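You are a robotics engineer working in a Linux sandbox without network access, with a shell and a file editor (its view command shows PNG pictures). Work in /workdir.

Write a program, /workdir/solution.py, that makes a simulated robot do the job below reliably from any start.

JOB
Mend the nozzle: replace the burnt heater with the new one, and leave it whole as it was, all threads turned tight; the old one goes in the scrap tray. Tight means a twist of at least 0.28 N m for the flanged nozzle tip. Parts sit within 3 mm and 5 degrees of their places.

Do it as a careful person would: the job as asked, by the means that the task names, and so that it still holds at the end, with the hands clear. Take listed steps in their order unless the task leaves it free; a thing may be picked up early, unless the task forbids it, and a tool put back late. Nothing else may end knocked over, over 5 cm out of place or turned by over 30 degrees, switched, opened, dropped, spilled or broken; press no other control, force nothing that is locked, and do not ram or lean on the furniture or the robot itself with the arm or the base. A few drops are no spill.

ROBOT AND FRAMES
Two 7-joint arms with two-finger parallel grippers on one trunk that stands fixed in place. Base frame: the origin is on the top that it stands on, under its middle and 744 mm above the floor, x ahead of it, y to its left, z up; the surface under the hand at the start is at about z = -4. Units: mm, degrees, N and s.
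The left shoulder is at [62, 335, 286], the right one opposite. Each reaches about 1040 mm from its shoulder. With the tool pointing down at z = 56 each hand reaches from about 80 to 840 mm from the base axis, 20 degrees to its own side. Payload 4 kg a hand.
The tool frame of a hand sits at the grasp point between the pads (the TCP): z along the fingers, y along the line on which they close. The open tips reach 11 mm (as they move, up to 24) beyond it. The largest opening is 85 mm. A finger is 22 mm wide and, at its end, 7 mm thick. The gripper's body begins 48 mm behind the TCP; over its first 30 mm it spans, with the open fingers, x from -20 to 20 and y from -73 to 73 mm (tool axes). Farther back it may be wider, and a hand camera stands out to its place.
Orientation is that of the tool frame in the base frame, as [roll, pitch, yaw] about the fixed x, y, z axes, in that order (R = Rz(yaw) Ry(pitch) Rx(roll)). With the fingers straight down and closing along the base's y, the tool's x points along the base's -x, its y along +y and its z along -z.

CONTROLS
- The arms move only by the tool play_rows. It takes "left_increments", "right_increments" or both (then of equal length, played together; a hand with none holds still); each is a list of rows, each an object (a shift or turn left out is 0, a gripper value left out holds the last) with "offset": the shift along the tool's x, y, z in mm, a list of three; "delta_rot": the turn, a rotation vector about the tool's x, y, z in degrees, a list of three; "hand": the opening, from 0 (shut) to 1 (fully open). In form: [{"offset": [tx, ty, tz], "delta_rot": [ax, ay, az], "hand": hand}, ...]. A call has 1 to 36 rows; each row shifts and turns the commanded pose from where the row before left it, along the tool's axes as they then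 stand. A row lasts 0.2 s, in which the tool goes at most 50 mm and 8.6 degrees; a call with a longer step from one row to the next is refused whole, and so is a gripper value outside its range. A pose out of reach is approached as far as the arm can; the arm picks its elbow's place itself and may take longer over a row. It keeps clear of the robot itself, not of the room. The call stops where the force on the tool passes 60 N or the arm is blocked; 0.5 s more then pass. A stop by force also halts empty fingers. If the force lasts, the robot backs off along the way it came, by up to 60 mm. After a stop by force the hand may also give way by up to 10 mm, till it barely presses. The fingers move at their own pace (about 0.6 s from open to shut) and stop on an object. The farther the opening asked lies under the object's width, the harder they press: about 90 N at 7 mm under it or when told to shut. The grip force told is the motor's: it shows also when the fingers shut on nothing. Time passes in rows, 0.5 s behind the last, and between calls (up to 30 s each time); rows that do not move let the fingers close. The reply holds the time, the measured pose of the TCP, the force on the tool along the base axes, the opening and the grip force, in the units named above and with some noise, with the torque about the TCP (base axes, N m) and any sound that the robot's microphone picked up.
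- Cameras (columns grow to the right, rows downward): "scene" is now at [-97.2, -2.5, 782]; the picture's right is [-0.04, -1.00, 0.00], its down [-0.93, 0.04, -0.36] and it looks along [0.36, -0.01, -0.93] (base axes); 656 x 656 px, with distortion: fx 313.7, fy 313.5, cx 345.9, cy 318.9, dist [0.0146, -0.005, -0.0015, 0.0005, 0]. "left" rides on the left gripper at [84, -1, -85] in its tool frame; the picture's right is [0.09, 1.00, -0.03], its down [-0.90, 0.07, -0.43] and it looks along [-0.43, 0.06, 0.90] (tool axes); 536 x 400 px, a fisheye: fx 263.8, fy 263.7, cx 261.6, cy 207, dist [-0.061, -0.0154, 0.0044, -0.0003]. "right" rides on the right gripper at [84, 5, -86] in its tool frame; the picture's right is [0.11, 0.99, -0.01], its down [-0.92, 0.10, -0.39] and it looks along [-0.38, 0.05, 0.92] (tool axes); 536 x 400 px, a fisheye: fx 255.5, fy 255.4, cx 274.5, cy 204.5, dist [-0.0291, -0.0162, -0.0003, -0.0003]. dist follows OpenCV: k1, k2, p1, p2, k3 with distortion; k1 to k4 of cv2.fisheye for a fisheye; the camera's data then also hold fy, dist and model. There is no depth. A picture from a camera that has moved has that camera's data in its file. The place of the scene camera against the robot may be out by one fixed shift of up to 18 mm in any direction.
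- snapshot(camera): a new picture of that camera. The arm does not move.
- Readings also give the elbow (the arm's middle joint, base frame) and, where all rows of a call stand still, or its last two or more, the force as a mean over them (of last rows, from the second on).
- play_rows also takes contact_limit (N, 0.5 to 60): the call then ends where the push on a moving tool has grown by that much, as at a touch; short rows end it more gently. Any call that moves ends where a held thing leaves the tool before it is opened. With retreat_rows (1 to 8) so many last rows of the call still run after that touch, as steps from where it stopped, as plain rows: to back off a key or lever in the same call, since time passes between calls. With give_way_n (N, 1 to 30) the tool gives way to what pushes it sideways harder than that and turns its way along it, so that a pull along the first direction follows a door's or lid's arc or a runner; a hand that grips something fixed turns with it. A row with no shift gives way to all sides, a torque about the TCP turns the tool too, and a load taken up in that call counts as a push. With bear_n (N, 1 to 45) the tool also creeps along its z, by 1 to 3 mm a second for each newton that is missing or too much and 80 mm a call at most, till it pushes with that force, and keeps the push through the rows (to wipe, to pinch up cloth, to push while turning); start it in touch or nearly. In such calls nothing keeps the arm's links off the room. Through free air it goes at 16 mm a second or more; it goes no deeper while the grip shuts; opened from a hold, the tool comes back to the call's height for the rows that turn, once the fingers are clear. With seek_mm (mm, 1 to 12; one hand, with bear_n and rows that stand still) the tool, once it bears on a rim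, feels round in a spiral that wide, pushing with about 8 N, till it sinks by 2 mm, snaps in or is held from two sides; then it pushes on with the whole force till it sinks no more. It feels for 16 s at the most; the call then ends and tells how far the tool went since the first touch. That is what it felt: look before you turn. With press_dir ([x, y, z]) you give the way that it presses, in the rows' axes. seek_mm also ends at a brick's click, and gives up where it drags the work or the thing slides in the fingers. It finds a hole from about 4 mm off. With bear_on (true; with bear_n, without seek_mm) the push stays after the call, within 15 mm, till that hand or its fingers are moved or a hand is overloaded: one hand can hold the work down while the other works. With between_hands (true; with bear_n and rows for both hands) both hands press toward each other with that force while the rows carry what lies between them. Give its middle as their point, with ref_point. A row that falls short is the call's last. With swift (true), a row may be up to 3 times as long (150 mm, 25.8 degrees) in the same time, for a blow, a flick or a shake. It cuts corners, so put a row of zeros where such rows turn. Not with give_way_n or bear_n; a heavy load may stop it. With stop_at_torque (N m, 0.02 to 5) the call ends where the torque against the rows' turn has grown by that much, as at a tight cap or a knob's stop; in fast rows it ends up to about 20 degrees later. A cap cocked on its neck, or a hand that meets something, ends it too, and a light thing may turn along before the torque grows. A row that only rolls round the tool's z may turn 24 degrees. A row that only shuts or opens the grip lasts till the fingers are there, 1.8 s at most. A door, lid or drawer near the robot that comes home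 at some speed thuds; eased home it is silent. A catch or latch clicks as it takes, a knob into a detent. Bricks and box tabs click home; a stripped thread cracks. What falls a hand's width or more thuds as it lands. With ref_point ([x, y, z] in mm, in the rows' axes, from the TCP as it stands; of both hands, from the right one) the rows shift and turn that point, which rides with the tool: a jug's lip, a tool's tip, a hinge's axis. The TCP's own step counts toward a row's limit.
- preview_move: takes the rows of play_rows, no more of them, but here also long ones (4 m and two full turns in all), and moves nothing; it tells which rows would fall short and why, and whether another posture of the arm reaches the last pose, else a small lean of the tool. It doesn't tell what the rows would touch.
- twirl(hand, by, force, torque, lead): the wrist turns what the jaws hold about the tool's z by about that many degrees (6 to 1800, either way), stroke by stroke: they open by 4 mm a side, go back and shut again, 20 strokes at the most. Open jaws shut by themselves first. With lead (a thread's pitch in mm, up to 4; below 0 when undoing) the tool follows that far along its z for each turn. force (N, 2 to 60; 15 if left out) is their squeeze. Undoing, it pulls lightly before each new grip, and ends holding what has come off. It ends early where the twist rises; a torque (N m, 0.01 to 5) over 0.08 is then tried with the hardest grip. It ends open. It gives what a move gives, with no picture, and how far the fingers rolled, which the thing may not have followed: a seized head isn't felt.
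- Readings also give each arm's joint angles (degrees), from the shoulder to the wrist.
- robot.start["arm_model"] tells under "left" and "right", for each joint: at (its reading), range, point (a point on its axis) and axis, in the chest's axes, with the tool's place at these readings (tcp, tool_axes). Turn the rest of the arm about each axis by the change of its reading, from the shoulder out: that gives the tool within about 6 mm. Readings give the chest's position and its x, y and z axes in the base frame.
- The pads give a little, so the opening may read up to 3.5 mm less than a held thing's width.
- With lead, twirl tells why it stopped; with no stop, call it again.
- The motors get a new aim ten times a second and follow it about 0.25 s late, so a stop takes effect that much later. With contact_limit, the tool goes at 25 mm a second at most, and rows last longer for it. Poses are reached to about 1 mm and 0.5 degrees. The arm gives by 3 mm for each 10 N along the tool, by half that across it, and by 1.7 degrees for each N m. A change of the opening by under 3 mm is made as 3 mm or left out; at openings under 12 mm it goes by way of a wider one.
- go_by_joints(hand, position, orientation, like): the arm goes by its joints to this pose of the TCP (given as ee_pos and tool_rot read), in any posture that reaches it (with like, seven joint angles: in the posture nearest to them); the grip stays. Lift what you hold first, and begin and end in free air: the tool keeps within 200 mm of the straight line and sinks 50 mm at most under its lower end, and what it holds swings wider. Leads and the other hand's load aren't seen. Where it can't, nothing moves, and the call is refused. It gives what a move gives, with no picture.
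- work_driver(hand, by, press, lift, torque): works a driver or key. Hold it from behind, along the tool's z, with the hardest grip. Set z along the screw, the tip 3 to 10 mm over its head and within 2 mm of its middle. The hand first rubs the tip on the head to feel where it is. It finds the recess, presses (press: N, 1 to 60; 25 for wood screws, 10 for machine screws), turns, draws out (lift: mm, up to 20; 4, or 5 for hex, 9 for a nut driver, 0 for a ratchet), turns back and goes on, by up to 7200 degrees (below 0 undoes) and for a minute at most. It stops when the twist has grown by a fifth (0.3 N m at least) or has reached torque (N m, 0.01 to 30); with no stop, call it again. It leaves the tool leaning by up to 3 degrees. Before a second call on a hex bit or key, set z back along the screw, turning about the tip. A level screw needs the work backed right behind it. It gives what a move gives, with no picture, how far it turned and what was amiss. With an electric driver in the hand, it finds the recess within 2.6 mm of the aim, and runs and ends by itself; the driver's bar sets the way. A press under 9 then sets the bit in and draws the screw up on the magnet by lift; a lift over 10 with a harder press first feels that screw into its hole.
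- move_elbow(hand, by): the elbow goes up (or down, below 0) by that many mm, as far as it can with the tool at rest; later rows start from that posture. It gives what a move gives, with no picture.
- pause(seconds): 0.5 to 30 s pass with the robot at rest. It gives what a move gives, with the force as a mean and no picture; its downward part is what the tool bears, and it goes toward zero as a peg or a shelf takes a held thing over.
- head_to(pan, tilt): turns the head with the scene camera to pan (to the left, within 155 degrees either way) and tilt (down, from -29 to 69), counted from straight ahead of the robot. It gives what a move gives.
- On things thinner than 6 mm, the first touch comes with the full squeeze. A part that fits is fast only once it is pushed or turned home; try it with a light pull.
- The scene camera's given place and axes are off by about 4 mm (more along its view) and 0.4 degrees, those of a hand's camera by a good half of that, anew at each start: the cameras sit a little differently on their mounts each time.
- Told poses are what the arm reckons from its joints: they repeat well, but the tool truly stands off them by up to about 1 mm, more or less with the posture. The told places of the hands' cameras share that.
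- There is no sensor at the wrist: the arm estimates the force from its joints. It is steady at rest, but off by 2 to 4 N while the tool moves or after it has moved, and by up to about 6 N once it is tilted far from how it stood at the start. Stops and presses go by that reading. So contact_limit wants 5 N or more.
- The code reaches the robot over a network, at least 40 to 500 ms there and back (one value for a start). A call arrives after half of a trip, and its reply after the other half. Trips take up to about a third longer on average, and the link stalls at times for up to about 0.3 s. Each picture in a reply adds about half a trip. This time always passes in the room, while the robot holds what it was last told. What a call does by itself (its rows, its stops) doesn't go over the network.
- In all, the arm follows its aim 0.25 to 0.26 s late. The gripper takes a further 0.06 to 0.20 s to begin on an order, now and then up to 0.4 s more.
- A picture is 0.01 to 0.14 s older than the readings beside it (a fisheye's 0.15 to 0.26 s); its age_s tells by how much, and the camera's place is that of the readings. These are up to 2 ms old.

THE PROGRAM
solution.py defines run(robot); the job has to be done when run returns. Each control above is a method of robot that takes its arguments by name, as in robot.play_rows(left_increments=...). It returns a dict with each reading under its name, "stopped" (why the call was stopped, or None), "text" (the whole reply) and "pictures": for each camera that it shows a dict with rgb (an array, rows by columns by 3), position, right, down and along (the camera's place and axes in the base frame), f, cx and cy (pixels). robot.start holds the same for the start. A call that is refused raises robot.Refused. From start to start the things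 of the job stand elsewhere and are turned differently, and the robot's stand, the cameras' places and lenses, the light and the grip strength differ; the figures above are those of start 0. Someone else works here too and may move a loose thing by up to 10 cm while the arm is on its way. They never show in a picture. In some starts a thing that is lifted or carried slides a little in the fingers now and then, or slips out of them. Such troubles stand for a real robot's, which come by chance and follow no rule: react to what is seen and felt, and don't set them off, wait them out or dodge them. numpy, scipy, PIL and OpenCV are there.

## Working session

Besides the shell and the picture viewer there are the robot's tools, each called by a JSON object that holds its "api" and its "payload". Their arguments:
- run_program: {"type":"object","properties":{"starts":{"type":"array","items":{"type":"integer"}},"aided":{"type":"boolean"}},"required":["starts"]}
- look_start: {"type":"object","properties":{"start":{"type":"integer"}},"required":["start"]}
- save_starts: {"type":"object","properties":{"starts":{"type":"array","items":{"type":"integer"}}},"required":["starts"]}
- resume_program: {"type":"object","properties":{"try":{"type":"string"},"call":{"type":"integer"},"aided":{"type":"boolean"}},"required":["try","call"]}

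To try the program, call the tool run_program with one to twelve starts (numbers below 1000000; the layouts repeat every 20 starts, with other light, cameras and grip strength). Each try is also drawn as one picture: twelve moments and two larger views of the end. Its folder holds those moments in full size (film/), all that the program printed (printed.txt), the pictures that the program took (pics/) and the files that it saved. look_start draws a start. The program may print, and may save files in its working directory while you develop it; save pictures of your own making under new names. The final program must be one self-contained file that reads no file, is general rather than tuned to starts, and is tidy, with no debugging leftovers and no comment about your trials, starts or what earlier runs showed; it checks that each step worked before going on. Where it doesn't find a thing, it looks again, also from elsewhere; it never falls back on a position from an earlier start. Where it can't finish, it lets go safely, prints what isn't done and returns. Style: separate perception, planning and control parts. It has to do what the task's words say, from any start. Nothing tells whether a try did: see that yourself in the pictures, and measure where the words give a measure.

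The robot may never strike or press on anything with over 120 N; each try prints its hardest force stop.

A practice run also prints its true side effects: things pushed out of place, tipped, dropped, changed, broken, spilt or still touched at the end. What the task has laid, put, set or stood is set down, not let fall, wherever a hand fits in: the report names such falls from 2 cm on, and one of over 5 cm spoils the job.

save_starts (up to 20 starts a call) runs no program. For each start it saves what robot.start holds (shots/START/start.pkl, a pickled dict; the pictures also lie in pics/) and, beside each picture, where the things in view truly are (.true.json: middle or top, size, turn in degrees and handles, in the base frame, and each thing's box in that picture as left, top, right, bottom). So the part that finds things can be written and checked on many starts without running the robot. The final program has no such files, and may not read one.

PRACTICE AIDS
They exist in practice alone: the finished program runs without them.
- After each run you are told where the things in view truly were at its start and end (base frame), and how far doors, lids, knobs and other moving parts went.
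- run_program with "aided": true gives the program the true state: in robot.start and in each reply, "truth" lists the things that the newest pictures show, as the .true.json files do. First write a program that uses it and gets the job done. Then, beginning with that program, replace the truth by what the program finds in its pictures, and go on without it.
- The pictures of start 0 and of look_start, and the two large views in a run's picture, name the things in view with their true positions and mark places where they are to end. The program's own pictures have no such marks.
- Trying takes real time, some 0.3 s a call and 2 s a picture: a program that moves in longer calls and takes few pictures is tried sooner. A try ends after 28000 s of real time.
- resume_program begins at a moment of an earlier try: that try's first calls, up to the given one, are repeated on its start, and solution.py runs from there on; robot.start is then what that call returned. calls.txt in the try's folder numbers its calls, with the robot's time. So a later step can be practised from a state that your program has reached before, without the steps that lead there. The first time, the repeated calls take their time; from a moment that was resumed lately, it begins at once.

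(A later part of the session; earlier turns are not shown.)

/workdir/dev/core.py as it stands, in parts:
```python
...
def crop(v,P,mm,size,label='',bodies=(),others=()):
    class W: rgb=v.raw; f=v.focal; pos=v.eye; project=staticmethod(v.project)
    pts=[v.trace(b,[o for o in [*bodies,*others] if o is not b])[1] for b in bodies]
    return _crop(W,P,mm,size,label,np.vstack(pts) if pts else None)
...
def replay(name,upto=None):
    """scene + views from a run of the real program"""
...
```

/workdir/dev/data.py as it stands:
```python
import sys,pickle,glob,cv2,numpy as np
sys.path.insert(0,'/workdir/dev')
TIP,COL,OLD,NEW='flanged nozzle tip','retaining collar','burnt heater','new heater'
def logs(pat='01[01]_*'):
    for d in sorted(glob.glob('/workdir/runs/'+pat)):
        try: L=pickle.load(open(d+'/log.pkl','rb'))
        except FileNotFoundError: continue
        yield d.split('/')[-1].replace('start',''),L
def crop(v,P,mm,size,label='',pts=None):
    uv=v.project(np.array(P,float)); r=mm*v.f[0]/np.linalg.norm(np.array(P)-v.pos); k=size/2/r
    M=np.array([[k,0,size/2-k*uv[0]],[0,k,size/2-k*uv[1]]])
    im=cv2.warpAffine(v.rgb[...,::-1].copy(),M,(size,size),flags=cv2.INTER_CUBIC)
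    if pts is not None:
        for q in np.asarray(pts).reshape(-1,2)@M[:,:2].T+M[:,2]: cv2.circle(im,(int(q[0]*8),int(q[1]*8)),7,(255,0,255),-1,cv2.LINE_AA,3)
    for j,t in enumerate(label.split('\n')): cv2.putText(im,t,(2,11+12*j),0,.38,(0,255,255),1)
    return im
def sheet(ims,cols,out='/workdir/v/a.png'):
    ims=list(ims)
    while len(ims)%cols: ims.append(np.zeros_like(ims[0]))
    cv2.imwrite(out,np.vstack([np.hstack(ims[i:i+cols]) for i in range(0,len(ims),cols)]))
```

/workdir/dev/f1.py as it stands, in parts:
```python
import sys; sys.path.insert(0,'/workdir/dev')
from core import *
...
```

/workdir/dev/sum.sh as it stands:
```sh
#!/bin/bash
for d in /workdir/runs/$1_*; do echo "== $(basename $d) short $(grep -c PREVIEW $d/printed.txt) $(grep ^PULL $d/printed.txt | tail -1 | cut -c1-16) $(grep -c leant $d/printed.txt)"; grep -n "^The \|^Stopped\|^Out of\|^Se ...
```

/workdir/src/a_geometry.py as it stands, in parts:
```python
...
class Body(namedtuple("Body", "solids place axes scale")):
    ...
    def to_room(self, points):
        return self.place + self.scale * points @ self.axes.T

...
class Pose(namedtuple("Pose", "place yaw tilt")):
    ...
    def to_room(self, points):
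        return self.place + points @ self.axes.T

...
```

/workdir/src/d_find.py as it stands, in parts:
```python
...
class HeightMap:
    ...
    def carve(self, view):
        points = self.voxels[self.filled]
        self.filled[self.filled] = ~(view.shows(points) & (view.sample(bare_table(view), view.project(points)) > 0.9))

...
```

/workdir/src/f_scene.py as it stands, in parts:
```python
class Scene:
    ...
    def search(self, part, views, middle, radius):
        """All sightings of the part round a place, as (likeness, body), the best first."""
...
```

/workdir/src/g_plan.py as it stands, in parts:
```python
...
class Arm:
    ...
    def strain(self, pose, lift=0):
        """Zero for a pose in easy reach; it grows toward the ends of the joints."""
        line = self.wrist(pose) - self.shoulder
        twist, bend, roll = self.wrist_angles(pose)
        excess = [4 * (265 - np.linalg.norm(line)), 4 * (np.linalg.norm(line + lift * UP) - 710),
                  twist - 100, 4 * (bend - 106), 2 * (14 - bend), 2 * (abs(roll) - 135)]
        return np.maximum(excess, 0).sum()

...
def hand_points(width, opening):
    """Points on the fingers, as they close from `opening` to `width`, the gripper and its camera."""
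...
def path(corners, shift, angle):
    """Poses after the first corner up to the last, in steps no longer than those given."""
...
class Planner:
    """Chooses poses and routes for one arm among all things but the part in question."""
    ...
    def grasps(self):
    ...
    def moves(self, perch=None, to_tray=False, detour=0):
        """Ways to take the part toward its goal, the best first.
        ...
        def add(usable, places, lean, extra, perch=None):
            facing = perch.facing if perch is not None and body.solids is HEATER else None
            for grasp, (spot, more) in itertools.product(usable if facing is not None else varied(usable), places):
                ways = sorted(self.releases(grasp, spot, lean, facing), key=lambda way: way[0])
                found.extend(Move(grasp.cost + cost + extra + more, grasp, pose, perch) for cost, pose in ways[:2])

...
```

{"api": "run_program", "payload": {"starts": [40,41,42,44,45,46,48,49,51,52,54,59], "aided": true}}

```text
start 40: the program ran to its end; ended at 698 s after 389 calls; force stops 0; side effects: none; picture: runs/021_start40/film.png
truly, at the start (base frame, mm): new heater middle [2.0, -138.0, 16.0], turned -20.0 degrees; retaining collar middle [210.0, -49.0, 85.0], turned -85.0 degrees; flanged nozzle tip middle [210.0, -49.0, 104.0], turned 79.0 degrees; burnt heater middle [208.0, -49.0, 59.0], turned -85.0 degrees; scrap tray top [199.0, 145.0, 0.0], turned -87.0 degrees; leaflet middle [518.0, -66.0, 137.0], turned -74.0 degrees; oil can middle [469.0, 328.0, 89.0], turned -36.0 degrees; scrap tray middle [199.0, 145.0, 11.0], turned -87.0 degrees
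truly, at the end (base frame, mm): new heater middle [2.0, -138.0, 16.0], turned -20.0 degrees; retaining collar middle [210.0, -49.0, 85.0], turned -84.0 degrees; flanged nozzle tip middle [284.0, -82.0, 11.0], turned -61.0 degrees; burnt heater middle [208.0, -49.0, 59.0], turned -85.0 degrees; scrap tray top [199.0, 145.0, 0.0], turned -87.0 degrees; leaflet middle [518.0, -66.0, 137.0], turned -74.0 degrees; scrap tray middle [199.0, 145.0, 11.0], turned -87.0 degrees

start 41: the program ran to its end; ended at 1027 s after 548 calls; force stops 0; side effects: none; picture: runs/021_start41/film.png
truly, at the start (base frame, mm): new heater middle [385.0, 252.0, 10.0], turned -53.0 degrees; retaining collar middle [434.0, 177.0, 77.0], turned -165.0 degrees; flanged nozzle tip middle [434.0, 177.0, 95.0], turned 50.0 degrees; burnt heater middle [433.0, 179.0, 52.0], turned -165.0 degrees; scrap tray top [563.0, 293.0, -4.0], turned -141.0 degrees; leaflet middle [406.0, -115.0, 123.0], turned -147.0 degrees
truly, at the end (base frame, mm): new heater middle [434.0, 179.0, 52.0], turned -166.0 degrees; retaining collar middle [434.0, 176.0, 77.0], turned -165.0 degrees; flanged nozzle tip middle [434.0, 177.0, 94.0], turned -112.0 degrees; burnt heater middle [568.0, 293.0, 15.0], turned -166.0 degrees; scrap tray top [563.0, 293.0, -4.0], turned -141.0 degrees; scrap tray middle [563.0, 293.0, 8.0], turned -141.0 degrees

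start 42: the program ran to its end; ended at 837 s after 564 calls; force stops 0; side effects: none; picture: runs/021_start42/film.png
truly, at the start (base frame, mm): new heater middle [152.0, -161.0, 14.0], turned -5.0 degrees; retaining collar middle [186.0, -19.0, 83.0], turned -80.0 degrees; flanged nozzle tip middle [186.0, -19.0, 101.0], turned 82.0 degrees; burnt heater middle [183.0, -20.0, 57.0], turned -80.0 degrees; scrap tray top [176.0, 140.0, -2.0], turned -79.0 degrees; leaflet middle [452.0, -41.0, 125.0], turned -83.0 degrees; mould cleaner spray middle [324.0, -440.0, 129.0], turned 48.0 degrees; clogged filter cartridge middle [601.0, -411.0, 59.0], turned 100.0 degrees; steel flask middle [542.0, 310.0, 114.0], turned 52.0 degrees; scrap tray middle [176.0, 140.0, 8.0], turned -79.0 degrees
truly, at the end (base frame, mm): new heater middle [183.0, -20.0, 57.0], turned -81.0 degrees; retaining collar middle [186.0, -20.0, 83.0], turned -76.0 degrees; flanged nozzle tip middle [186.0, -19.0, 101.0], turned -66.0 degrees; burnt heater middle [174.0, 141.0, 17.0], turned -99.0 degrees; scrap tray top [176.0, 140.0, -2.0], turned -79.0 degrees; scrap tray middle [176.0, 140.0, 8.0], turned -79.0 degrees; leaflet middle [452.0, -41.0, 125.0], turned -83.0 degrees; steel flask middle [542.0, 310.0, 114.0], turned 52.0 degrees; mould cleaner spray middle [324.0, -440.0, 129.0], turned 48.0 degrees

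start 44: the program ran to its end; ended at 969 s after 592 calls; force stops 0; side effects: none; picture: runs/021_start44/film.png
truly, at the start (base frame, mm): new heater middle [271.0, -176.0, 17.0], turned 174.0 degrees; retaining collar middle [255.0, -41.0, 84.0], turned -83.0 degrees; flanged nozzle tip middle [255.0, -41.0, 103.0], turned -129.0 degrees; burnt heater middle [252.0, -41.0, 59.0], turned -83.0 degrees; scrap tray top [287.0, 194.0, 1.0], turned -95.0 degrees; leaflet middle [534.0, 22.0, 125.0], turned -95.0 degrees; steel flask middle [401.0, 466.0, 118.0], turned 78.0 degrees; scrap tray middle [287.0, 194.0, 12.0], turned -95.0 degrees
truly, at the end (base frame, mm): new heater middle [252.0, -41.0, 59.0], turned -83.0 degrees; retaining collar middle [255.0, -41.0, 84.0], turned -63.0 degrees; flanged nozzle tip middle [255.0, -41.0, 102.0], turned 121.0 degrees; burnt heater middle [286.0, 193.0, 20.0], turned -63.0 degrees; scrap tray top [287.0, 194.0, 1.0], turned -95.0 degrees; scrap tray middle [287.0, 194.0, 12.0], turned -95.0 degrees; steel flask middle [401.0, 466.0, 118.0], turned 78.0 degrees; leaflet middle [534.0, 22.0, 125.0], turned -95.0 degrees

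start 45: the program ran to its end; ended at 1118 s after 663 calls; force stops 0; side effects: none; picture: runs/021_start45/film.png
truly, at the start (base frame, mm): new heater middle [582.0, 79.0, 18.0], turned -117.0 degrees; retaining collar middle [528.0, 1.0, 84.0], turned 171.0 degrees; flanged nozzle tip middle [528.0, 1.0, 101.0], turned 171.0 degrees; burnt heater middle [528.0, 3.0, 59.0], turned 171.0 degrees; scrap tray top [729.0, 43.0, 3.0], turned 162.0 degrees; leaflet middle [447.0, -214.0, 135.0], turned 172.0 degrees
truly, at the end (base frame, mm): new heater middle [528.0, 3.0, 59.0], turned 170.0 degrees; retaining collar middle [528.0, 1.0, 84.0], turned 171.0 degrees; flanged nozzle tip middle [528.0, 1.0, 101.0], turned -138.0 degrees; burnt heater middle [730.0, 43.0, 22.0], turned 112.0 degrees; scrap tray top [729.0, 43.0, 3.0], turned 162.0 degrees; scrap tray middle [729.0, 43.0, 14.0], turned 162.0 degrees; oil can middle [899.0, -270.0, 92.0], turned 124.0 degrees

start 46: the program ran to its end; ended at 867 s after 580 calls; force stops 0; side effects: none; picture: runs/021_start46/film.png
truly, at the start (base frame, mm): new heater middle [179.0, -239.0, 18.0], turned 178.0 degrees; retaining collar middle [246.0, -2.0, 85.0], turned -100.0 degrees; flanged nozzle tip middle [246.0, -2.0, 103.0], turned 7.0 degrees; burnt heater middle [244.0, -2.0, 60.0], turned -100.0 degrees; scrap tray top [217.0, 259.0, 3.0], turned -127.0 degrees; leaflet middle [454.0, -108.0, 133.0], turned -108.0 degrees; water bottle middle [452.0, 326.0, 99.0], turned -109.0 degrees; scrap tray middle [217.0, 259.0, 15.0], turned -127.0 degrees
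truly, at the end (base frame, mm): new heater middle [243.0, -2.0, 60.0], turned -101.0 degrees; retaining collar middle [246.0, -3.0, 85.0], turned -100.0 degrees; flanged nozzle tip middle [246.0, -2.0, 103.0], turned -149.0 degrees; burnt heater middle [217.0, 257.0, 22.0], turned 20.0 degrees; scrap tray top [217.0, 259.0, 3.0], turned -127.0 degrees; scrap tray middle [217.0, 259.0, 15.0], turned -127.0 degrees; water bottle middle [452.0, 326.0, 99.0], turned -109.0 degrees

start 48: the program did not end by itself; ended at 137 s after 83 calls; force stops 0; side effects: none; picture: runs/021_start48/film.png
truly, at the start (base frame, mm): new heater middle [74.0, -182.0, 16.0], turned -29.0 degrees; retaining collar middle [234.0, -33.0, 85.0], turned -80.0 degrees; flanged nozzle tip middle [234.0, -33.0, 104.0], turned 164.0 degrees; burnt heater middle [231.0, -33.0, 59.0], turned -80.0 degrees; scrap tray top [221.0, 235.0, 1.0], turned -93.0 degrees; leaflet middle [487.0, 72.0, 132.0], turned -77.0 degrees; scrap tray middle [221.0, 235.0, 12.0], turned -93.0 degrees
truly, at the end (base frame, mm): new heater middle [74.0, -182.0, 16.0], turned -29.0 degrees; retaining collar middle [234.0, -33.0, 85.0], turned -80.0 degrees; flanged nozzle tip middle [234.0, -33.0, 104.0], turned 164.0 degrees; burnt heater middle [231.0, -33.0, 59.0], turned -80.0 degrees; scrap tray top [221.0, 235.0, 1.0], turned -93.0 degrees; leaflet middle [487.0, 72.0, 132.0], turned -77.0 degrees; scrap tray middle [221.0, 235.0, 12.0], turned -93.0 degrees
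-0.11 w 85.1 g 0 q [ 60  31  38  50 -19 104 -35] el 645
  #37 pic 9
  #39 71.3 9 [368.1 116.5 409.5] [179.8   0.4  48. ] F [ 1.  -1.4  1.6] Tz 0.05 w 85.1 g 0 q [ 73  10  48  80  -8  94 -74] el 700
  #41 pic 10
  #43 74.3 6 [223.  167.4 410.6] [-179.9    0.1   65.8] F [ 1.5 -0.2  1.6] Tz -0.21 w 85.1 g 0 q [  75  -13   22   98    5   94 -119] el 696
  #45 pic 11
  #47 83.3 36 [291.5 -32.1 410.6] [ 179.6    0.2 -177.6] F [-0.3  0.2  1.6] Tz 0.06 w 85.1 g 0 q [ 73  16  22  69  -6  96 126] el 689
  #48 84.3 2 [293.8 -37.3 409.7] [179.9   0.2 175.4] F [0.3 0.1 3.3] Tz 0.02 w 85.1 g 0 q [ 71  17  21  68  -6  96 133] el 687
  #50 pic 12
  #52 90.1 20 [207.7  21.2 410.4] [180.    0.  -64.5] F [0.2 0.3 0.7] Tz -0.06 w 85.1 g 0 q [90  3 29 84 -2 93  2] el 706
  #54 pic 13
  #56 95.9 20 [201.2 -82.5 410.3] [-180.    -0.3   55.8] F [0.5 0.4 1.3] Tz -0.01 w 85.1 g 0 q [ 102   20   48   68  -15   98 -113] el 679
  #58 pic 14
FIND_TRAY [220.9 234.7  -3.4] (0.3s)
  #60 100.0 9 [253.7 -60.  170.1] [-179.8    0.3   60. ] F [ 0.1 -0.5  1.3] Tz -0.1 w 85.1 g 0 q [ 94  31  46 102 -26  59 -98] el 646
  #62 pic 15
  #64 105.8 20 [255.2 -61.6 170.2] [-179.9   -0.1  -59.8] F [-0.1  1.8  1.8] Tz 0.04 w 85.1 g 0 q [ 73  26  14 101  -7  54   3] el 664
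  #66 pic 16
  #68 111.7 20 [253.5 -60.4 170.8] [179.6   0.2 179.8] F [2.2 0.2 1.6] Tz -0.15 w 85.1 g 0 q [ 53  27 -15 100   9  55 108] el 662
  #70 pic 17
  #72 116.0 12 [237.8 -90.6 164.8] [-179.8   19.8 -120.1] F [-0.2  1.5  2. ] Tz 0.03 w 85.1 g 0 q [80 38  6 84 11 73 41] el 619
  #74 pic 18
  #76 121.9 20 [289.  -60.2 165.1] [-179.7   20.2    0.3] F [-0.1 -0.5  2.5] Tz -0.08 w 85.1 g 0 q [ 65  38  27  87 -30  77 -30] el 615
  #78 pic 19
FITTED [234.1 -33.   -2.3] front 190.4 s 0.995 err [-0.1  0.9  2.   0.1 -0.1 -0.2] (0.9s)
  #79 125.3 1 [289.  -60.2 165. ] [-179.7   20.2    0.2] F [-0.1 -0.8  2.3] Tz -0.1 w 19.6 g 0 q [ 65  38  27  86 -30  77 -30] el 615
  #81 131.8 29 [ 315.9 -145.7   50.9] [-179.9   -0.2 -169.5] F [-0.2 -0.1  1.5] Tz -0.04 w 19.6 g 0 q [ 55  48 -11  85  11  48 100] el 569
  #82 136.1 26 contact [ 315.9 -145.8   37. ] [-180.    -0.2 -169.4] F [0.4 0.1 2.5] Tz 0.16 w 19.6 g 1 q [ 55  49 -11  85  11  46  99] el 562 stopped in row 18 (left hand): the force on the tool changed by as much as was asked; the commanded pose now lies on the row's lin
  #83 137.2 3 [ 314.9 -144.9   90.8] [-179.7    0.3 -170. ] F [1.2 0.9 1.9] Tz -0.24 w 19.6 g 0 q [ 55  44 -12  84  11  53 100] el 589
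TOUCH_REST -2.337575599245966 (0.1s)

start 49: the program ran to its end; ended at 827 s after 587 calls; force stops 0; side effects: none; picture: runs/021_start49/film.png
truly, at the start (base frame, mm): new heater middle [305.0, -355.0, 11.0], turned 1.0 degrees; retaining collar middle [247.0, -55.0, 83.0], turned -90.0 degrees; flanged nozzle tip middle [247.0, -55.0, 103.0], turned 145.0 degrees; burnt heater middle [244.0, -55.0, 57.0], turned -90.0 degrees; scrap tray top [239.0, 101.0, -6.0], turned -86.0 degrees; leaflet middle [509.0, -168.0, 122.0], turned -77.0 degrees
truly, at the end (base frame, mm): new heater middle [244.0, -55.0, 57.0], turned -91.0 degrees; retaining collar middle [247.0, -55.0, 83.0], turned -92.0 degrees; flanged nozzle tip middle [247.0, -55.0, 102.0], turned -35.0 degrees; burnt heater middle [236.0, 100.0, 15.0], turned -92.0 degrees; scrap tray top [239.0, 101.0, -6.0], turned -86.0 degrees; scrap tray middle [239.0, 101.0, 5.0], turned -86.0 degrees; leaflet middle [509.0, -168.0, 122.0], turned -77.0 degrees

start 51: the program ran to its end; ended at 926 s after 652 calls; force stops 0; side effects: none; picture: runs/021_start51/film.png
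truly, at the start (base frame, mm): new heater middle [510.0, 252.0, 13.0], turned 124.0 degrees; retaining collar middle [382.0, 51.0, 78.0], turned 100.0 degrees; flanged nozzle tip middle [382.0, 51.0, 95.0], turned -125.0 degrees; burnt heater middle [384.0, 52.0, 53.0], turned 100.0 degrees; scrap tray top [483.0, -154.0, -1.0], turned 118.0 degrees; leaflet middle [196.0, -50.0, 121.0], turned 102.0 degrees; scrap tray middle [483.0, -154.0, 10.0], turned 118.0 degrees; steel flask middle [497.0, 461.0, 115.0], turned 22.0 degrees
truly, at the end (base frame, mm): new heater middle [384.0, 52.0, 53.0], turned 100.0 degrees; retaining collar middle [382.0, 51.0, 78.0], turned 100.0 degrees; flanged nozzle tip middle [382.0, 51.0, 94.0], turned -162.0 degrees; burnt heater middle [485.0, -153.0, 17.0], turned 100.0 degrees; scrap tray top [483.0, -154.0, -1.0], turned 118.0 degrees; scrap tray middle [483.0, -154.0, 10.0], turned 118.0 degrees; leaflet middle [196.0, -50.0, 121.0], turned 102.0 degrees

start 52: the program ran to its end; ended at 999 s after 552 calls; force stops 0; side effects: none; picture: runs/021_start52/film.png
truly, at the start (base frame, mm): new heater middle [128.0, -79.0, 20.0], turned -108.0 degrees; retaining collar middle [225.0, -42.0, 93.0], turned -90.0 degrees; flanged nozzle tip middle [225.0, -42.0, 112.0], turned -90.0 degrees; burnt heater middle [222.0, -42.0, 66.0], turned -90.0 degrees; scrap tray top [213.0, 171.0, 4.0], turned -93.0 degrees; steel flask middle [642.0, 300.0, 120.0], turned 30.0 degrees; leaflet middle [514.0, -85.0, 142.0], turned -81.0 degrees; scrap tray middle [213.0, 171.0, 16.0], turned -93.0 degrees
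truly, at the end (base frame, mm): new heater middle [222.0, -42.0, 66.0], turned -91.0 degrees; retaining collar middle [224.0, -42.0, 93.0], turned -91.0 degrees; flanged nozzle tip middle [225.0, -42.0, 112.0], turned -90.0 degrees; burnt heater middle [218.0, 165.0, 25.0], turned -10.0 degrees; scrap tray top [213.0, 171.0, 4.0], turned -93.0 degrees; scrap tray middle [213.0, 171.0, 16.0], turned -93.0 degrees; leaflet middle [514.0, -85.0, 142.0], turned -81.0 degrees

start 54: the program ran to its end; ended at 848 s after 581 calls; force stops 0; side effects: none; picture: runs/021_start54/film.png
truly, at the start (base frame, mm): new heater middle [72.0, -223.0, 9.0], turned -23.0 degrees; retaining collar middle [224.0, -84.0, 76.0], turned -97.0 degrees; flanged nozzle tip middle [224.0, -84.0, 95.0], turned -67.0 degrees; burnt heater middle [222.0, -84.0, 51.0], turned -97.0 degrees; scrap tray top [259.0, 180.0, -6.0], turned -87.0 degrees; steel flask middle [508.0, -474.0, 111.0], turned 135.0 degrees; leaflet middle [532.0, -132.0, 113.0], turned -92.0 degrees
truly, at the end (base frame, mm): new heater middle [222.0, -84.0, 51.0], turned -97.0 degrees; retaining collar middle [225.0, -85.0, 76.0], turned -97.0 degrees; flanged nozzle tip middle [224.0, -84.0, 93.0], turned -118.0 degrees; burnt heater middle [259.0, 176.0, 13.0], turned -16.0 degrees; scrap tray top [259.0, 180.0, -6.0], turned -87.0 degrees; scrap tray middle [259.0, 180.0, 5.0], turned -87.0 degrees

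start 59: the program ran to its end; ended at 1165 s after 763 calls; force stops 0; side effects: none; picture: runs/021_start59/film.png
truly, at the start (base frame, mm): new heater middle [361.0, 282.0, 17.0], turned -81.0 degrees; retaining collar middle [400.0, 154.0, 89.0], turned -166.0 degrees; flanged nozzle tip middle [400.0, 154.0, 108.0], turned -166.0 degrees; burnt heater middle [400.0, 157.0, 62.0], turned -166.0 degrees; scrap tray top [583.0, 272.0, 0.0], turned -176.0 degrees; leaflet middle [580.0, -100.0, 130.0], turned -173.0 degrees
truly, at the end (base frame, mm): new heater middle [400.0, 157.0, 62.0], turned -165.0 degrees; retaining collar middle [401.0, 154.0, 89.0], turned -164.0 degrees; flanged nozzle tip middle [400.0, 154.0, 108.0], turned -56.0 degrees; burnt heater middle [583.0, 274.0, 20.0], turned -167.0 degrees; scrap tray top [583.0, 272.0, 0.0], turned -176.0 degrees; scrap tray middle [583.0, 272.0, 10.0], turned -176.0 degrees; water bottle middle [852.0, 181.0, 97.0], turned 129.0 degrees; oil can middle [845.0, 370.0, 89.0], turned 123.0 degrees
```

```bash
cd /workdir; dev/sum.sh 021; ls runs/021_start48; tail -3 runs/021_start48/calls.txt | cut -c1-200; tail -n 2 runs/021_start48/printed.txt | cut -c1-200; free -m; cat /sys/fs/cgroup/memory.max /sys/fs/cgroup/memory.events /sys/fs/cgroup/memory.peak 2>/dev/null; dmesg 2>/dev/null | tail -5; df -h /workdir | tail -1; grep -h REAL runs/021*/printed.txt | tr '\n' ' '
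```

```text
== 021_start40 short 0  0
130:The nozzle tip: it slipped out of the fingers
149:The nozzle tip: the arm fell short of its goal
161:The nozzle tip: the arm fell short of its goal
173:The nozzle tip: the arm fell short of its goal
185:The nozzle tip: the arm fell short of its goal
197:The nozzle tip: the arm fell short of its goal
209:The nozzle tip: the arm fell short of its goal
221:The nozzle tip: the arm fell short of its goal
233:The nozzle tip: the arm fell short of its goal
245:The nozzle tip: the arm fell short of its goal
257:The nozzle tip: the arm fell short of its goal
269:The nozzle tip: the arm fell short of its goal
281:The nozzle tip: the arm fell short of its goal
293:The nozzle tip: the arm fell short of its goal
295:Stopped: the nozzle tip could not be brought to its place. Not done: take off the tip and the collar; put the burnt heater in the scrap tray; fit the new heater and t
== 021_start41 short 0 PULL_TIGHT 0.87  0
436:The nozzle is mended.
== 021_start42 short 0 PULL_TIGHT 0.86  0
453:The nozzle is mended.
== 021_start44 short 0 PULL_TIGHT 0.89  0
483:The nozzle is mended.
== 021_start45 short 0 PULL_TIGHT 0.83  0
555:The nozzle is mended.
== 021_start46 short 0 PULL_TIGHT 0.93  0
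468:The nozzle is mended.
== 021_start48 short 0  0
== 021_start49 short 0 PULL_TIGHT 1.07  0
476:The nozzle is mended.
== 021_start51 short 0 PULL_TIGHT 0.86  0
293:The retaining collar: the fingers did not close on it as planned
533:The nozzle is mended.
== 021_start52 short 0 PULL_TIGHT 1.01  0
440:The nozzle is mended.
== 021_start54 short 0 PULL_TIGHT 0.91  0
469:The nozzle is mended.
== 021_start59 short 0 PULL_TIGHT 0.94  0
251:The new heater: it is no longer where it was
316:The retaining collar: it slipped out of the fingers
379:The nozzle tip: it slipped out of the fingers
604:The nozzle is mended.
calls.txt
film
film.png
pics
printed.txt
solution.py
81 131.8 s play_rows
82 136.1 s play_rows
83 137.2 s play_rows
  #83 137.2 3 [ 314.9 -144.9   90.8] [-179.7    0.3 -170. ] F [1.2 0.9 1.9] Tz -0.24 w 19.6 g 0 q [ 55  44 -12  84  11  53 100] el 589
TOUCH_REST -2.337575599245966 (0.1s)
               total        used        free      shared  buff/cache   available
Mem:            3983         327        3288          13         597        3656
Swap:              0           0           0
/dev/vda        252G  7.3G   74G   9% /
REAL 623 CPU 105 REAL 768 CPU 55 REAL 711 CPU 56 REAL 775 CPU 65 REAL 874 CPU 55 REAL 716 CPU 55 REAL 675 CPU 54 REAL 750 CPU 58 REAL 767 CPU 56 REAL 689 CPU 56 REAL 961 CPU 122 
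```

```bash
cd /workdir; grep -n "^[A-Z]\|stopped in.*held" runs/021_start40/printed.txt | sed -n '10,60p' | sed 's/ F \[[^]]*\] Tz [-0-9.]*//' | cut -c1-240
```

```text
56:FIND_TRAY [199.3 144.7  -3. ] (0.3s)
57:SEARCH new heater ['0.58 [   1.9 -136.5   16.4] lean 0 dir 53 face -110.1', '0.12 [ 31.3 302.1  13.9] lean 88 dir -2 face 89.3', '0.08 [ 502.5 -273.    13.4] lean 87 dir -165 face -76.3'] TRUE [2.0, -138.0, 16.0] face -110 tilt 0 (15.4s)
65:CONFIRM new heater 0.64 [   2.3 -136.    16. ] lean 0 dir 2 face -110.0 TRUE [2.0, -138.0, 16.0] face -110 tilt 0 (0.5s)
72:CONFIRM nozzle tip 0.65 [210.2 -49.2 102.4] lean 0 dir -89 face -131.6 TRUE [210.0, -49.0, 104.0] face -11 tilt 0 (0.3s)
73:MOVES ['0(0) [210.2 -49.2 121.3] y-72 t0 w27 o44 -> [ 280.8 -168.5   41.5] y-72 t-0'] (0.1s)
127:FIND_IN_HAND [-0.1  0.1 18.2] moved [-0.1  0.1 -0.7] swing 0.5 (0.0s)
129:  #167 265.1 13 [ 243.1 -104.7  144.9] [180.    0.4 -39.8] w 18.7 g 0 q [ 87  34  31  96 -20  56  -9] el 633 stopped in row 6 (left hand): the held thing left the tool; the commanded pose is now the measured one
130:The nozzle tip: it slipped out of the fingers; trying again.
139:SEARCH nozzle tip ['0.39 [285.2 -80.7   9.6] lean 105 dir -140 face -26.4', '0.10 [ 460.2 -177.1   19.2] lean 3 dir 64 face 1.0', '0.06 [ 447.5 -105.5   16.5] lean 44 dir -151 face -151.9'] TRUE [284.0, -82.0, 11.0] face -151 tilt 108 (
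146:CONFIRM nozzle tip 0.43 [284.9 -80.7  11.7] lean 108 dir -141 face -23.3 TRUE [284.0, -82.0, 11.0] face -151 tilt 108 (0.4s)
147:MOVES ['253(148) [270.6 -92.3  23.2] y-141 t40 w27 o44 -> [ 193.7 -186.4   37.8] y-141 t-30'] (3.6s)
149:The nozzle tip: the arm fell short of its goal; trying again.
157:CONFIRM nozzle tip 0.44 [284.9 -80.9  11.8] lean 108 dir -141 face -24.4 TRUE [284.0, -82.0, 11.0] face -151 tilt 108 (0.4s)
158:MOVES ['253(148) [270.5 -92.5  23.3] y-141 t40 w27 o44 -> [ 193.6 -186.5   37.9] y-141 t-30'] (3.4s)
161:The nozzle tip: the arm fell short of its goal; trying again.
169:CONFIRM nozzle tip 0.44 [285.  -80.8  12.1] lean 108 dir -141 face -24.5 TRUE [284.0, -82.0, 11.0] face -151 tilt 108 (0.4s)
170:MOVES ['253(148) [270.6 -92.4  23.5] y-141 t40 w27 o44 -> [ 193.6 -186.5   37.9] y-141 t-30'] (3.5s)
173:The nozzle tip: the arm fell short of its goal; trying again.
181:CONFIRM nozzle tip 0.44 [284.9 -80.9  12.1] lean 107 dir -142 face -25.2 TRUE [284.0, -82.0, 11.0] face -151 tilt 108 (0.4s)
182:MOVES ['256(151) [270.4 -92.4  23.5] y-142 t40 w27 o44 -> [ 193.5 -186.6   37.9] y-142 t-29'] (3.3s)
185:The nozzle tip: the arm fell short of its goal; trying again.
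193:CONFIRM nozzle tip 0.46 [285.2 -80.8  12. ] lean 108 dir -141 face -24.3 TRUE [284.0, -82.0, 11.0] face -151 tilt 108 (0.5s)
194:MOVES ['253(148) [270.8 -92.3  23.5] y-141 t40 w27 o44 -> [ 193.7 -186.4   37.8] y-141 t-30'] (3.4s)
197:The nozzle tip: the arm fell short of its goal; trying again.
205:CONFIRM nozzle tip 0.43 [285.  -80.9  12.1] lean 108 dir -141 face -25.0 TRUE [284.0, -82.0, 11.0] face -151 tilt 108 (0.4s)
206:MOVES ['253(148) [270.6 -92.5  23.5] y-141 t40 w27 o44 -> [ 193.6 -186.5   37.8] y-141 t-30'] (3.3s)
209:The nozzle tip: the arm fell short of its goal; trying again.
217:CONFIRM nozzle tip 0.43 [285.2 -80.8  12.2] lean 108 dir -141 face -24.1 TRUE [284.0, -82.0, 11.0] face -151 tilt 108 (0.4s)
218:MOVES ['253(148) [270.8 -92.5  23.7] y-141 t40 w27 o44 -> [ 193.7 -186.4   37.8] y-141 t-30'] (3.4s)
221:The nozzle tip: the arm fell short of its goal; trying again.
229:CONFIRM nozzle tip 0.47 [285.1 -80.8  12.1] lean 108 dir -141 face -24.7 TRUE [284.0, -82.0, 11.0] face -151 tilt 108 (0.5s)
230:MOVES ['257(152) [270.7 -92.3  23.6] y-141 t40 w27 o44 -> [ 193.7 -186.5   37.8] y-141 t-30'] (3.4s)
233:The nozzle tip: the arm fell short of its goal; trying again.
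241:CONFIRM nozzle tip 0.43 [285.1 -80.7  11.6] lean 108 dir -141 face -25.0 TRUE [284.0, -82.0, 11.0] face -151 tilt 108 (0.5s)
242:MOVES ['257(152) [270.7 -92.2  23. ] y-141 t40 w27 o44 -> [ 193.6 -186.5   37.9] y-141 t-30'] (3.5s)
245:The nozzle tip: the arm fell short of its goal; trying again.
253:CONFIRM nozzle tip 0.43 [285.1 -80.9  11.9] lean 108 dir -141 face -24.5 TRUE [284.0, -82.0, 11.0] face -151 tilt 108 (0.4s)
254:MOVES ['253(148) [270.7 -92.5  23.4] y-141 t40 w27 o44 -> [ 193.6 -186.5   37.8] y-141 t-30'] (3.4s)
257:The nozzle tip: the arm fell short of its goal; trying again.
265:CONFIRM nozzle tip 0.44 [285.1 -80.8  12.1] lean 108 dir -141 face -24.2 TRUE [284.0, -82.0, 11.0] face -151 tilt 108 (0.4s)
266:MOVES ['253(148) [270.8 -92.4  23.6] y-141 t40 w27 o44 -> [ 193.7 -186.4   37.8] y-141 t-30'] (3.3s)
269:The nozzle tip: the arm fell short of its goal; trying again.
277:CONFIRM nozzle tip 0.45 [284.8 -80.8  11.9] lean 108 dir -141 face -24.3 TRUE [284.0, -82.0, 11.0] face -151 tilt 108 (0.4s)
278:MOVES ['253(148) [270.5 -92.5  23.3] y-141 t40 w27 o44 -> [ 193.6 -186.5   37.9] y-141 t-30'] (3.0s)
281:The nozzle tip: the arm fell short of its goal; trying again.
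289:CONFIRM nozzle tip 0.44 [285.  -80.8  12. ] lean 107 dir -141 face -24.6 TRUE [284.0, -82.0, 11.0] face -151 tilt 108 (0.4s)
290:MOVES ['252(147) [270.7 -92.6  23.4] y-141 t40 w27 o44 -> [ 193.5 -186.6   37.9] y-141 t-29'] (3.1s)
293:The nozzle tip: the arm fell short of its goal; trying again.
295:Stopped: the nozzle tip could not be brought to its place. Not done: take off the tip and the collar; put the burnt heater in the scrap tray; fit the new heater and the collar; screw the tip in tight; check the finished work.
297:REAL 623 CPU 105
```

```bash
cd /workdir; sed -n 148p runs/021_start40/printed.txt | cut -c1-120; grep -n " pic " runs/021_start40/printed.txt | sed -n 31,35p; cat > dev/f2.py <<'E'
import sys; sys.path.insert(0,'/workdir/dev')
from core import *
sc,arm,V,L=replay('021_start40')
for i in range(24,33): sc.map.carve(V[i])
vs=[V[i] for i in (30,31,32)]
sc.tip.body=None
f=sc.search(sc.tip,vs,np.array([285,-80,10.]),100); sc.tip.body=f[0][1]; print(f[0][0],sc.tip.body.place)
pl=Planner(arm,sc,sc.tip)
for g in pl.grasps()[:14]:
    P=g.pose.to_room(hand_points(round(g.width),round(g.opening))); ins=pl.solid(P)-P[:,2]
    print('%.0f yaw %.0f tilt %.0f strain %.0f inside %.1f n %d'%(g.cost,g.pose.yaw,g.pose.tilt,arm.strain(g.pose,90),ins.max(),(ins>0).sum()))
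seen=set()
for m in pl.moves(perch=sc.station.rested_tip):
    k=(round(m.grasp.pose.yaw),m.grasp.pose.tilt,round(m.release.tilt))
    if k not in seen and len(seen)<8: seen.add(k); print(round(m.cost),round(m.grasp.cost),k,m.release.place)
sheet([crop(v,np.array([260,-70,30.]),110,400) for v in vs],3)
E
python dev/f2.py
```

```text
  #195 321.3 12 [275.  -94.5  80.5] [ 179.2   40.  -141.4] F [ 8.6 -2.5 15.3] Tz 0.43 w 85.7 g 0 q [91 53 13 83 25 69 46
138:  #181 pic 30
141:  #185 pic 31
143:  #189 pic 32
145:  #193 pic 33
152:  #200 pic 34
0.4663960696859506 [285.04 -80.39  11.95]
40 yaw -141 tilt -20 strain 0 inside 1.1 n 3
100 yaw -141 tilt -10 strain 0 inside 15.8 n 5
101 yaw 39 tilt 10 strain 0 inside 15.8 n 5
105 yaw -141 tilt 0 strain 0 inside 31.5 n 6
105 yaw 39 tilt 0 strain 0 inside 31.5 n 6
112 yaw 39 tilt 20 strain 0 inside 32.6 n 5
116 yaw -141 tilt 10 strain 0 inside 35.2 n 6
116 yaw 39 tilt -10 strain 0 inside 35.2 n 6
126 yaw -141 tilt 20 strain 0 inside 40.4 n 7
126 yaw 39 tilt -20 strain 0 inside 40.4 n 7
128 yaw -141 tilt -30 strain 1 inside 14.5 n 6
144 yaw -141 tilt 30 strain 0 inside 47.3 n 10
148 yaw -141 tilt 40 strain 0 inside 41.5 n 6
155 yaw 39 tilt -30 strain 11 inside 47.3 n 10
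253 148 (-141, 40, -30) [ 183.77 -186.35   37.76]
255 126 (39, -20, 50) [ 188.81 -189.29   32.35]
260 144 (-141, 30, -40) [ 186.16 -187.14   35.27]
265 126 (-141, 20, -50) [ 188.81 -189.29   32.35]
270 155 (39, -30, 40) [ 185.1  -185.26   35.27]
274 169 (39, -40, 30) [ 183.77 -186.35   37.76]
278 40 (-141, -20, -20) [ 175.73 -192.95   24.79]
285 116 (-141, 10, -60) [ 118.93 -162.45   31.19]
```

View /workdir/v/a.png

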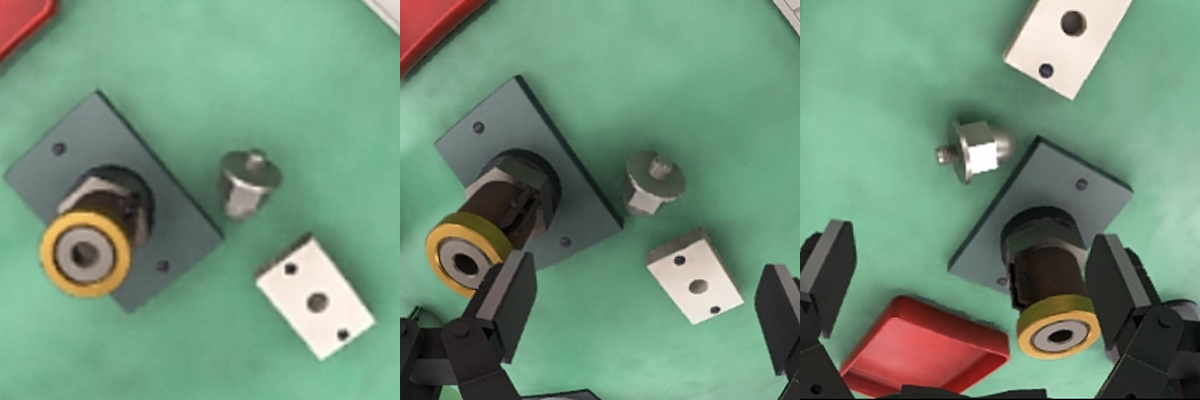

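```bash
cd /workdir; grep -H "^MOVES" runs/01[589]*/printed.txt runs/02[01]*/printed.txt | grep -v start40 | python -c "
import sys,re
n=0
for l in sys.stdin:
    m=re.search(r\"\['(\d+)\((\d+)\)\",l); n+=1
    if m and (int(m.group(2))>42 or int(m.group(1))>190): print(l.split('/')[1],l.split('MOVES')[1].strip()[:100])
print(n)"; grep -n "view\.\(rgb\|slopes\|lines\|red\|yellow\|bright\)\|self\.\(rgb\|slopes\)" src/* | cut -c1-60 | wc -l; cp -r src /tmp/src_021
```

```text
015_start0 ['163(67) [   3.4 -138.    26. ] y-19 t20 w56 o73 -> [ 111.2 -151.9   27. ] y-19 t20'] (0.7s)
015_start2 ['354(8) [185.7 -16.4 102.4] y-87 t-10 w43 o60 -> [ 113.3 -147.9   19.7] y-27 t-10'] (0.6s)
015_start2 ['77(74) [ 117.6 -148.9   19.7] y-79 t-10 w43 o60 -> [185.4 -16.3 102.2] y-79 t-10'] (0.8s)
015_start2 ['80(77) [ 115.3 -154.    19.6] y24 t-10 w43 o60 -> [183.3 -20.4 102.2] y24 t-10'] (0.8s)
015_start2 ['84(81) [ 107.7 -146.9   19.5] y8 t-10 w43 o60 -> [183.  -19.7 102.2] y8 t-10'] (0.8s)
018_start13 ['251(29) [ 325.  -192.2   19.6] y54 t-10 w25 o42 -> [ -21.  -167.6   23.3] y-6 t-79'] (2.7s)
018_start13 ['205(19) [  -4.9 -159.4   20. ] y234 t-20 w25 o42 -> [  -3.8 -169.4   27.4] y-6 t50'] (2.6s)
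018_start13 ['201(17) [ -17.7 -169.3   33.3] y174 t0 w25 o42 -> [ 289.4 -258.7   38.7] y-26 t-38'] (1.5s)
018_start14 ['50(47) [401.7 -28.7  19.4] y182 t10 w54 o71 -> [257.4 179.5  24. ] y-118 t10'] (1.0s)
018_start14 ['259(25) [169.  -84.6  18.9] y176 t-10 w37 o54 -> [ 106.1 -145.    20. ] y-184 t-10'] (3.7s)
018_start14 ['232(45) [ 101.9 -142.7   15.8] y267 t-20 w55 o72 -> [ -29.7 -176.5   20. ] y7 t50'] (3.7s)
018_start2 ['232(3) [300.2 -38.4  23.2] y167 t0 w27 o44 -> [ 195.1 -171.4   24. ] y-193 t0'] (3.4s)
018_start21 ['277(31) [381.  398.8  19.7] y259 t20 w38 o55 -> [238.   46.2  20.7] y-1 t20'] (3.6s)
018_start21 ['247(13) [236.2  44.7  17.4] y-92 t10 w54 o71 -> [338.3 292.8  19.6] y-312 t-59'] (3.0s)
018_start7 ['214(30) [ 250.  -290.9   23.8] y-24 t10 w57 o74 -> [ 107.1 -145.5   26.3] y-204 t-59'] (3.8s)
019_start3 ['125(125) [ 309.  -211.    38.6] y47 t0 w27 o44 -> [232.7 -94.5 124. ] y47 t0'] (0.3s)
020_start27 ['104(87) [  85.8 -155.7   29. ] y0 t30 w38 o55 -> [237.3  24.1  73. ] y204 t30'] (0.8s)
020_start33 ['597(417) [ 368.7 -254.5   17.9] y-102 t40 w25 o34 -> [312.3  83.9  32.9] y-22 t-30'] (2.8s)
020_start33 ['203(160) [ 112.3 -158.4   21.6] y-22 t40 w38 o55 -> [ 232.6 -136.2   63. ] y150 t40'] (0.9s)
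286
18
```

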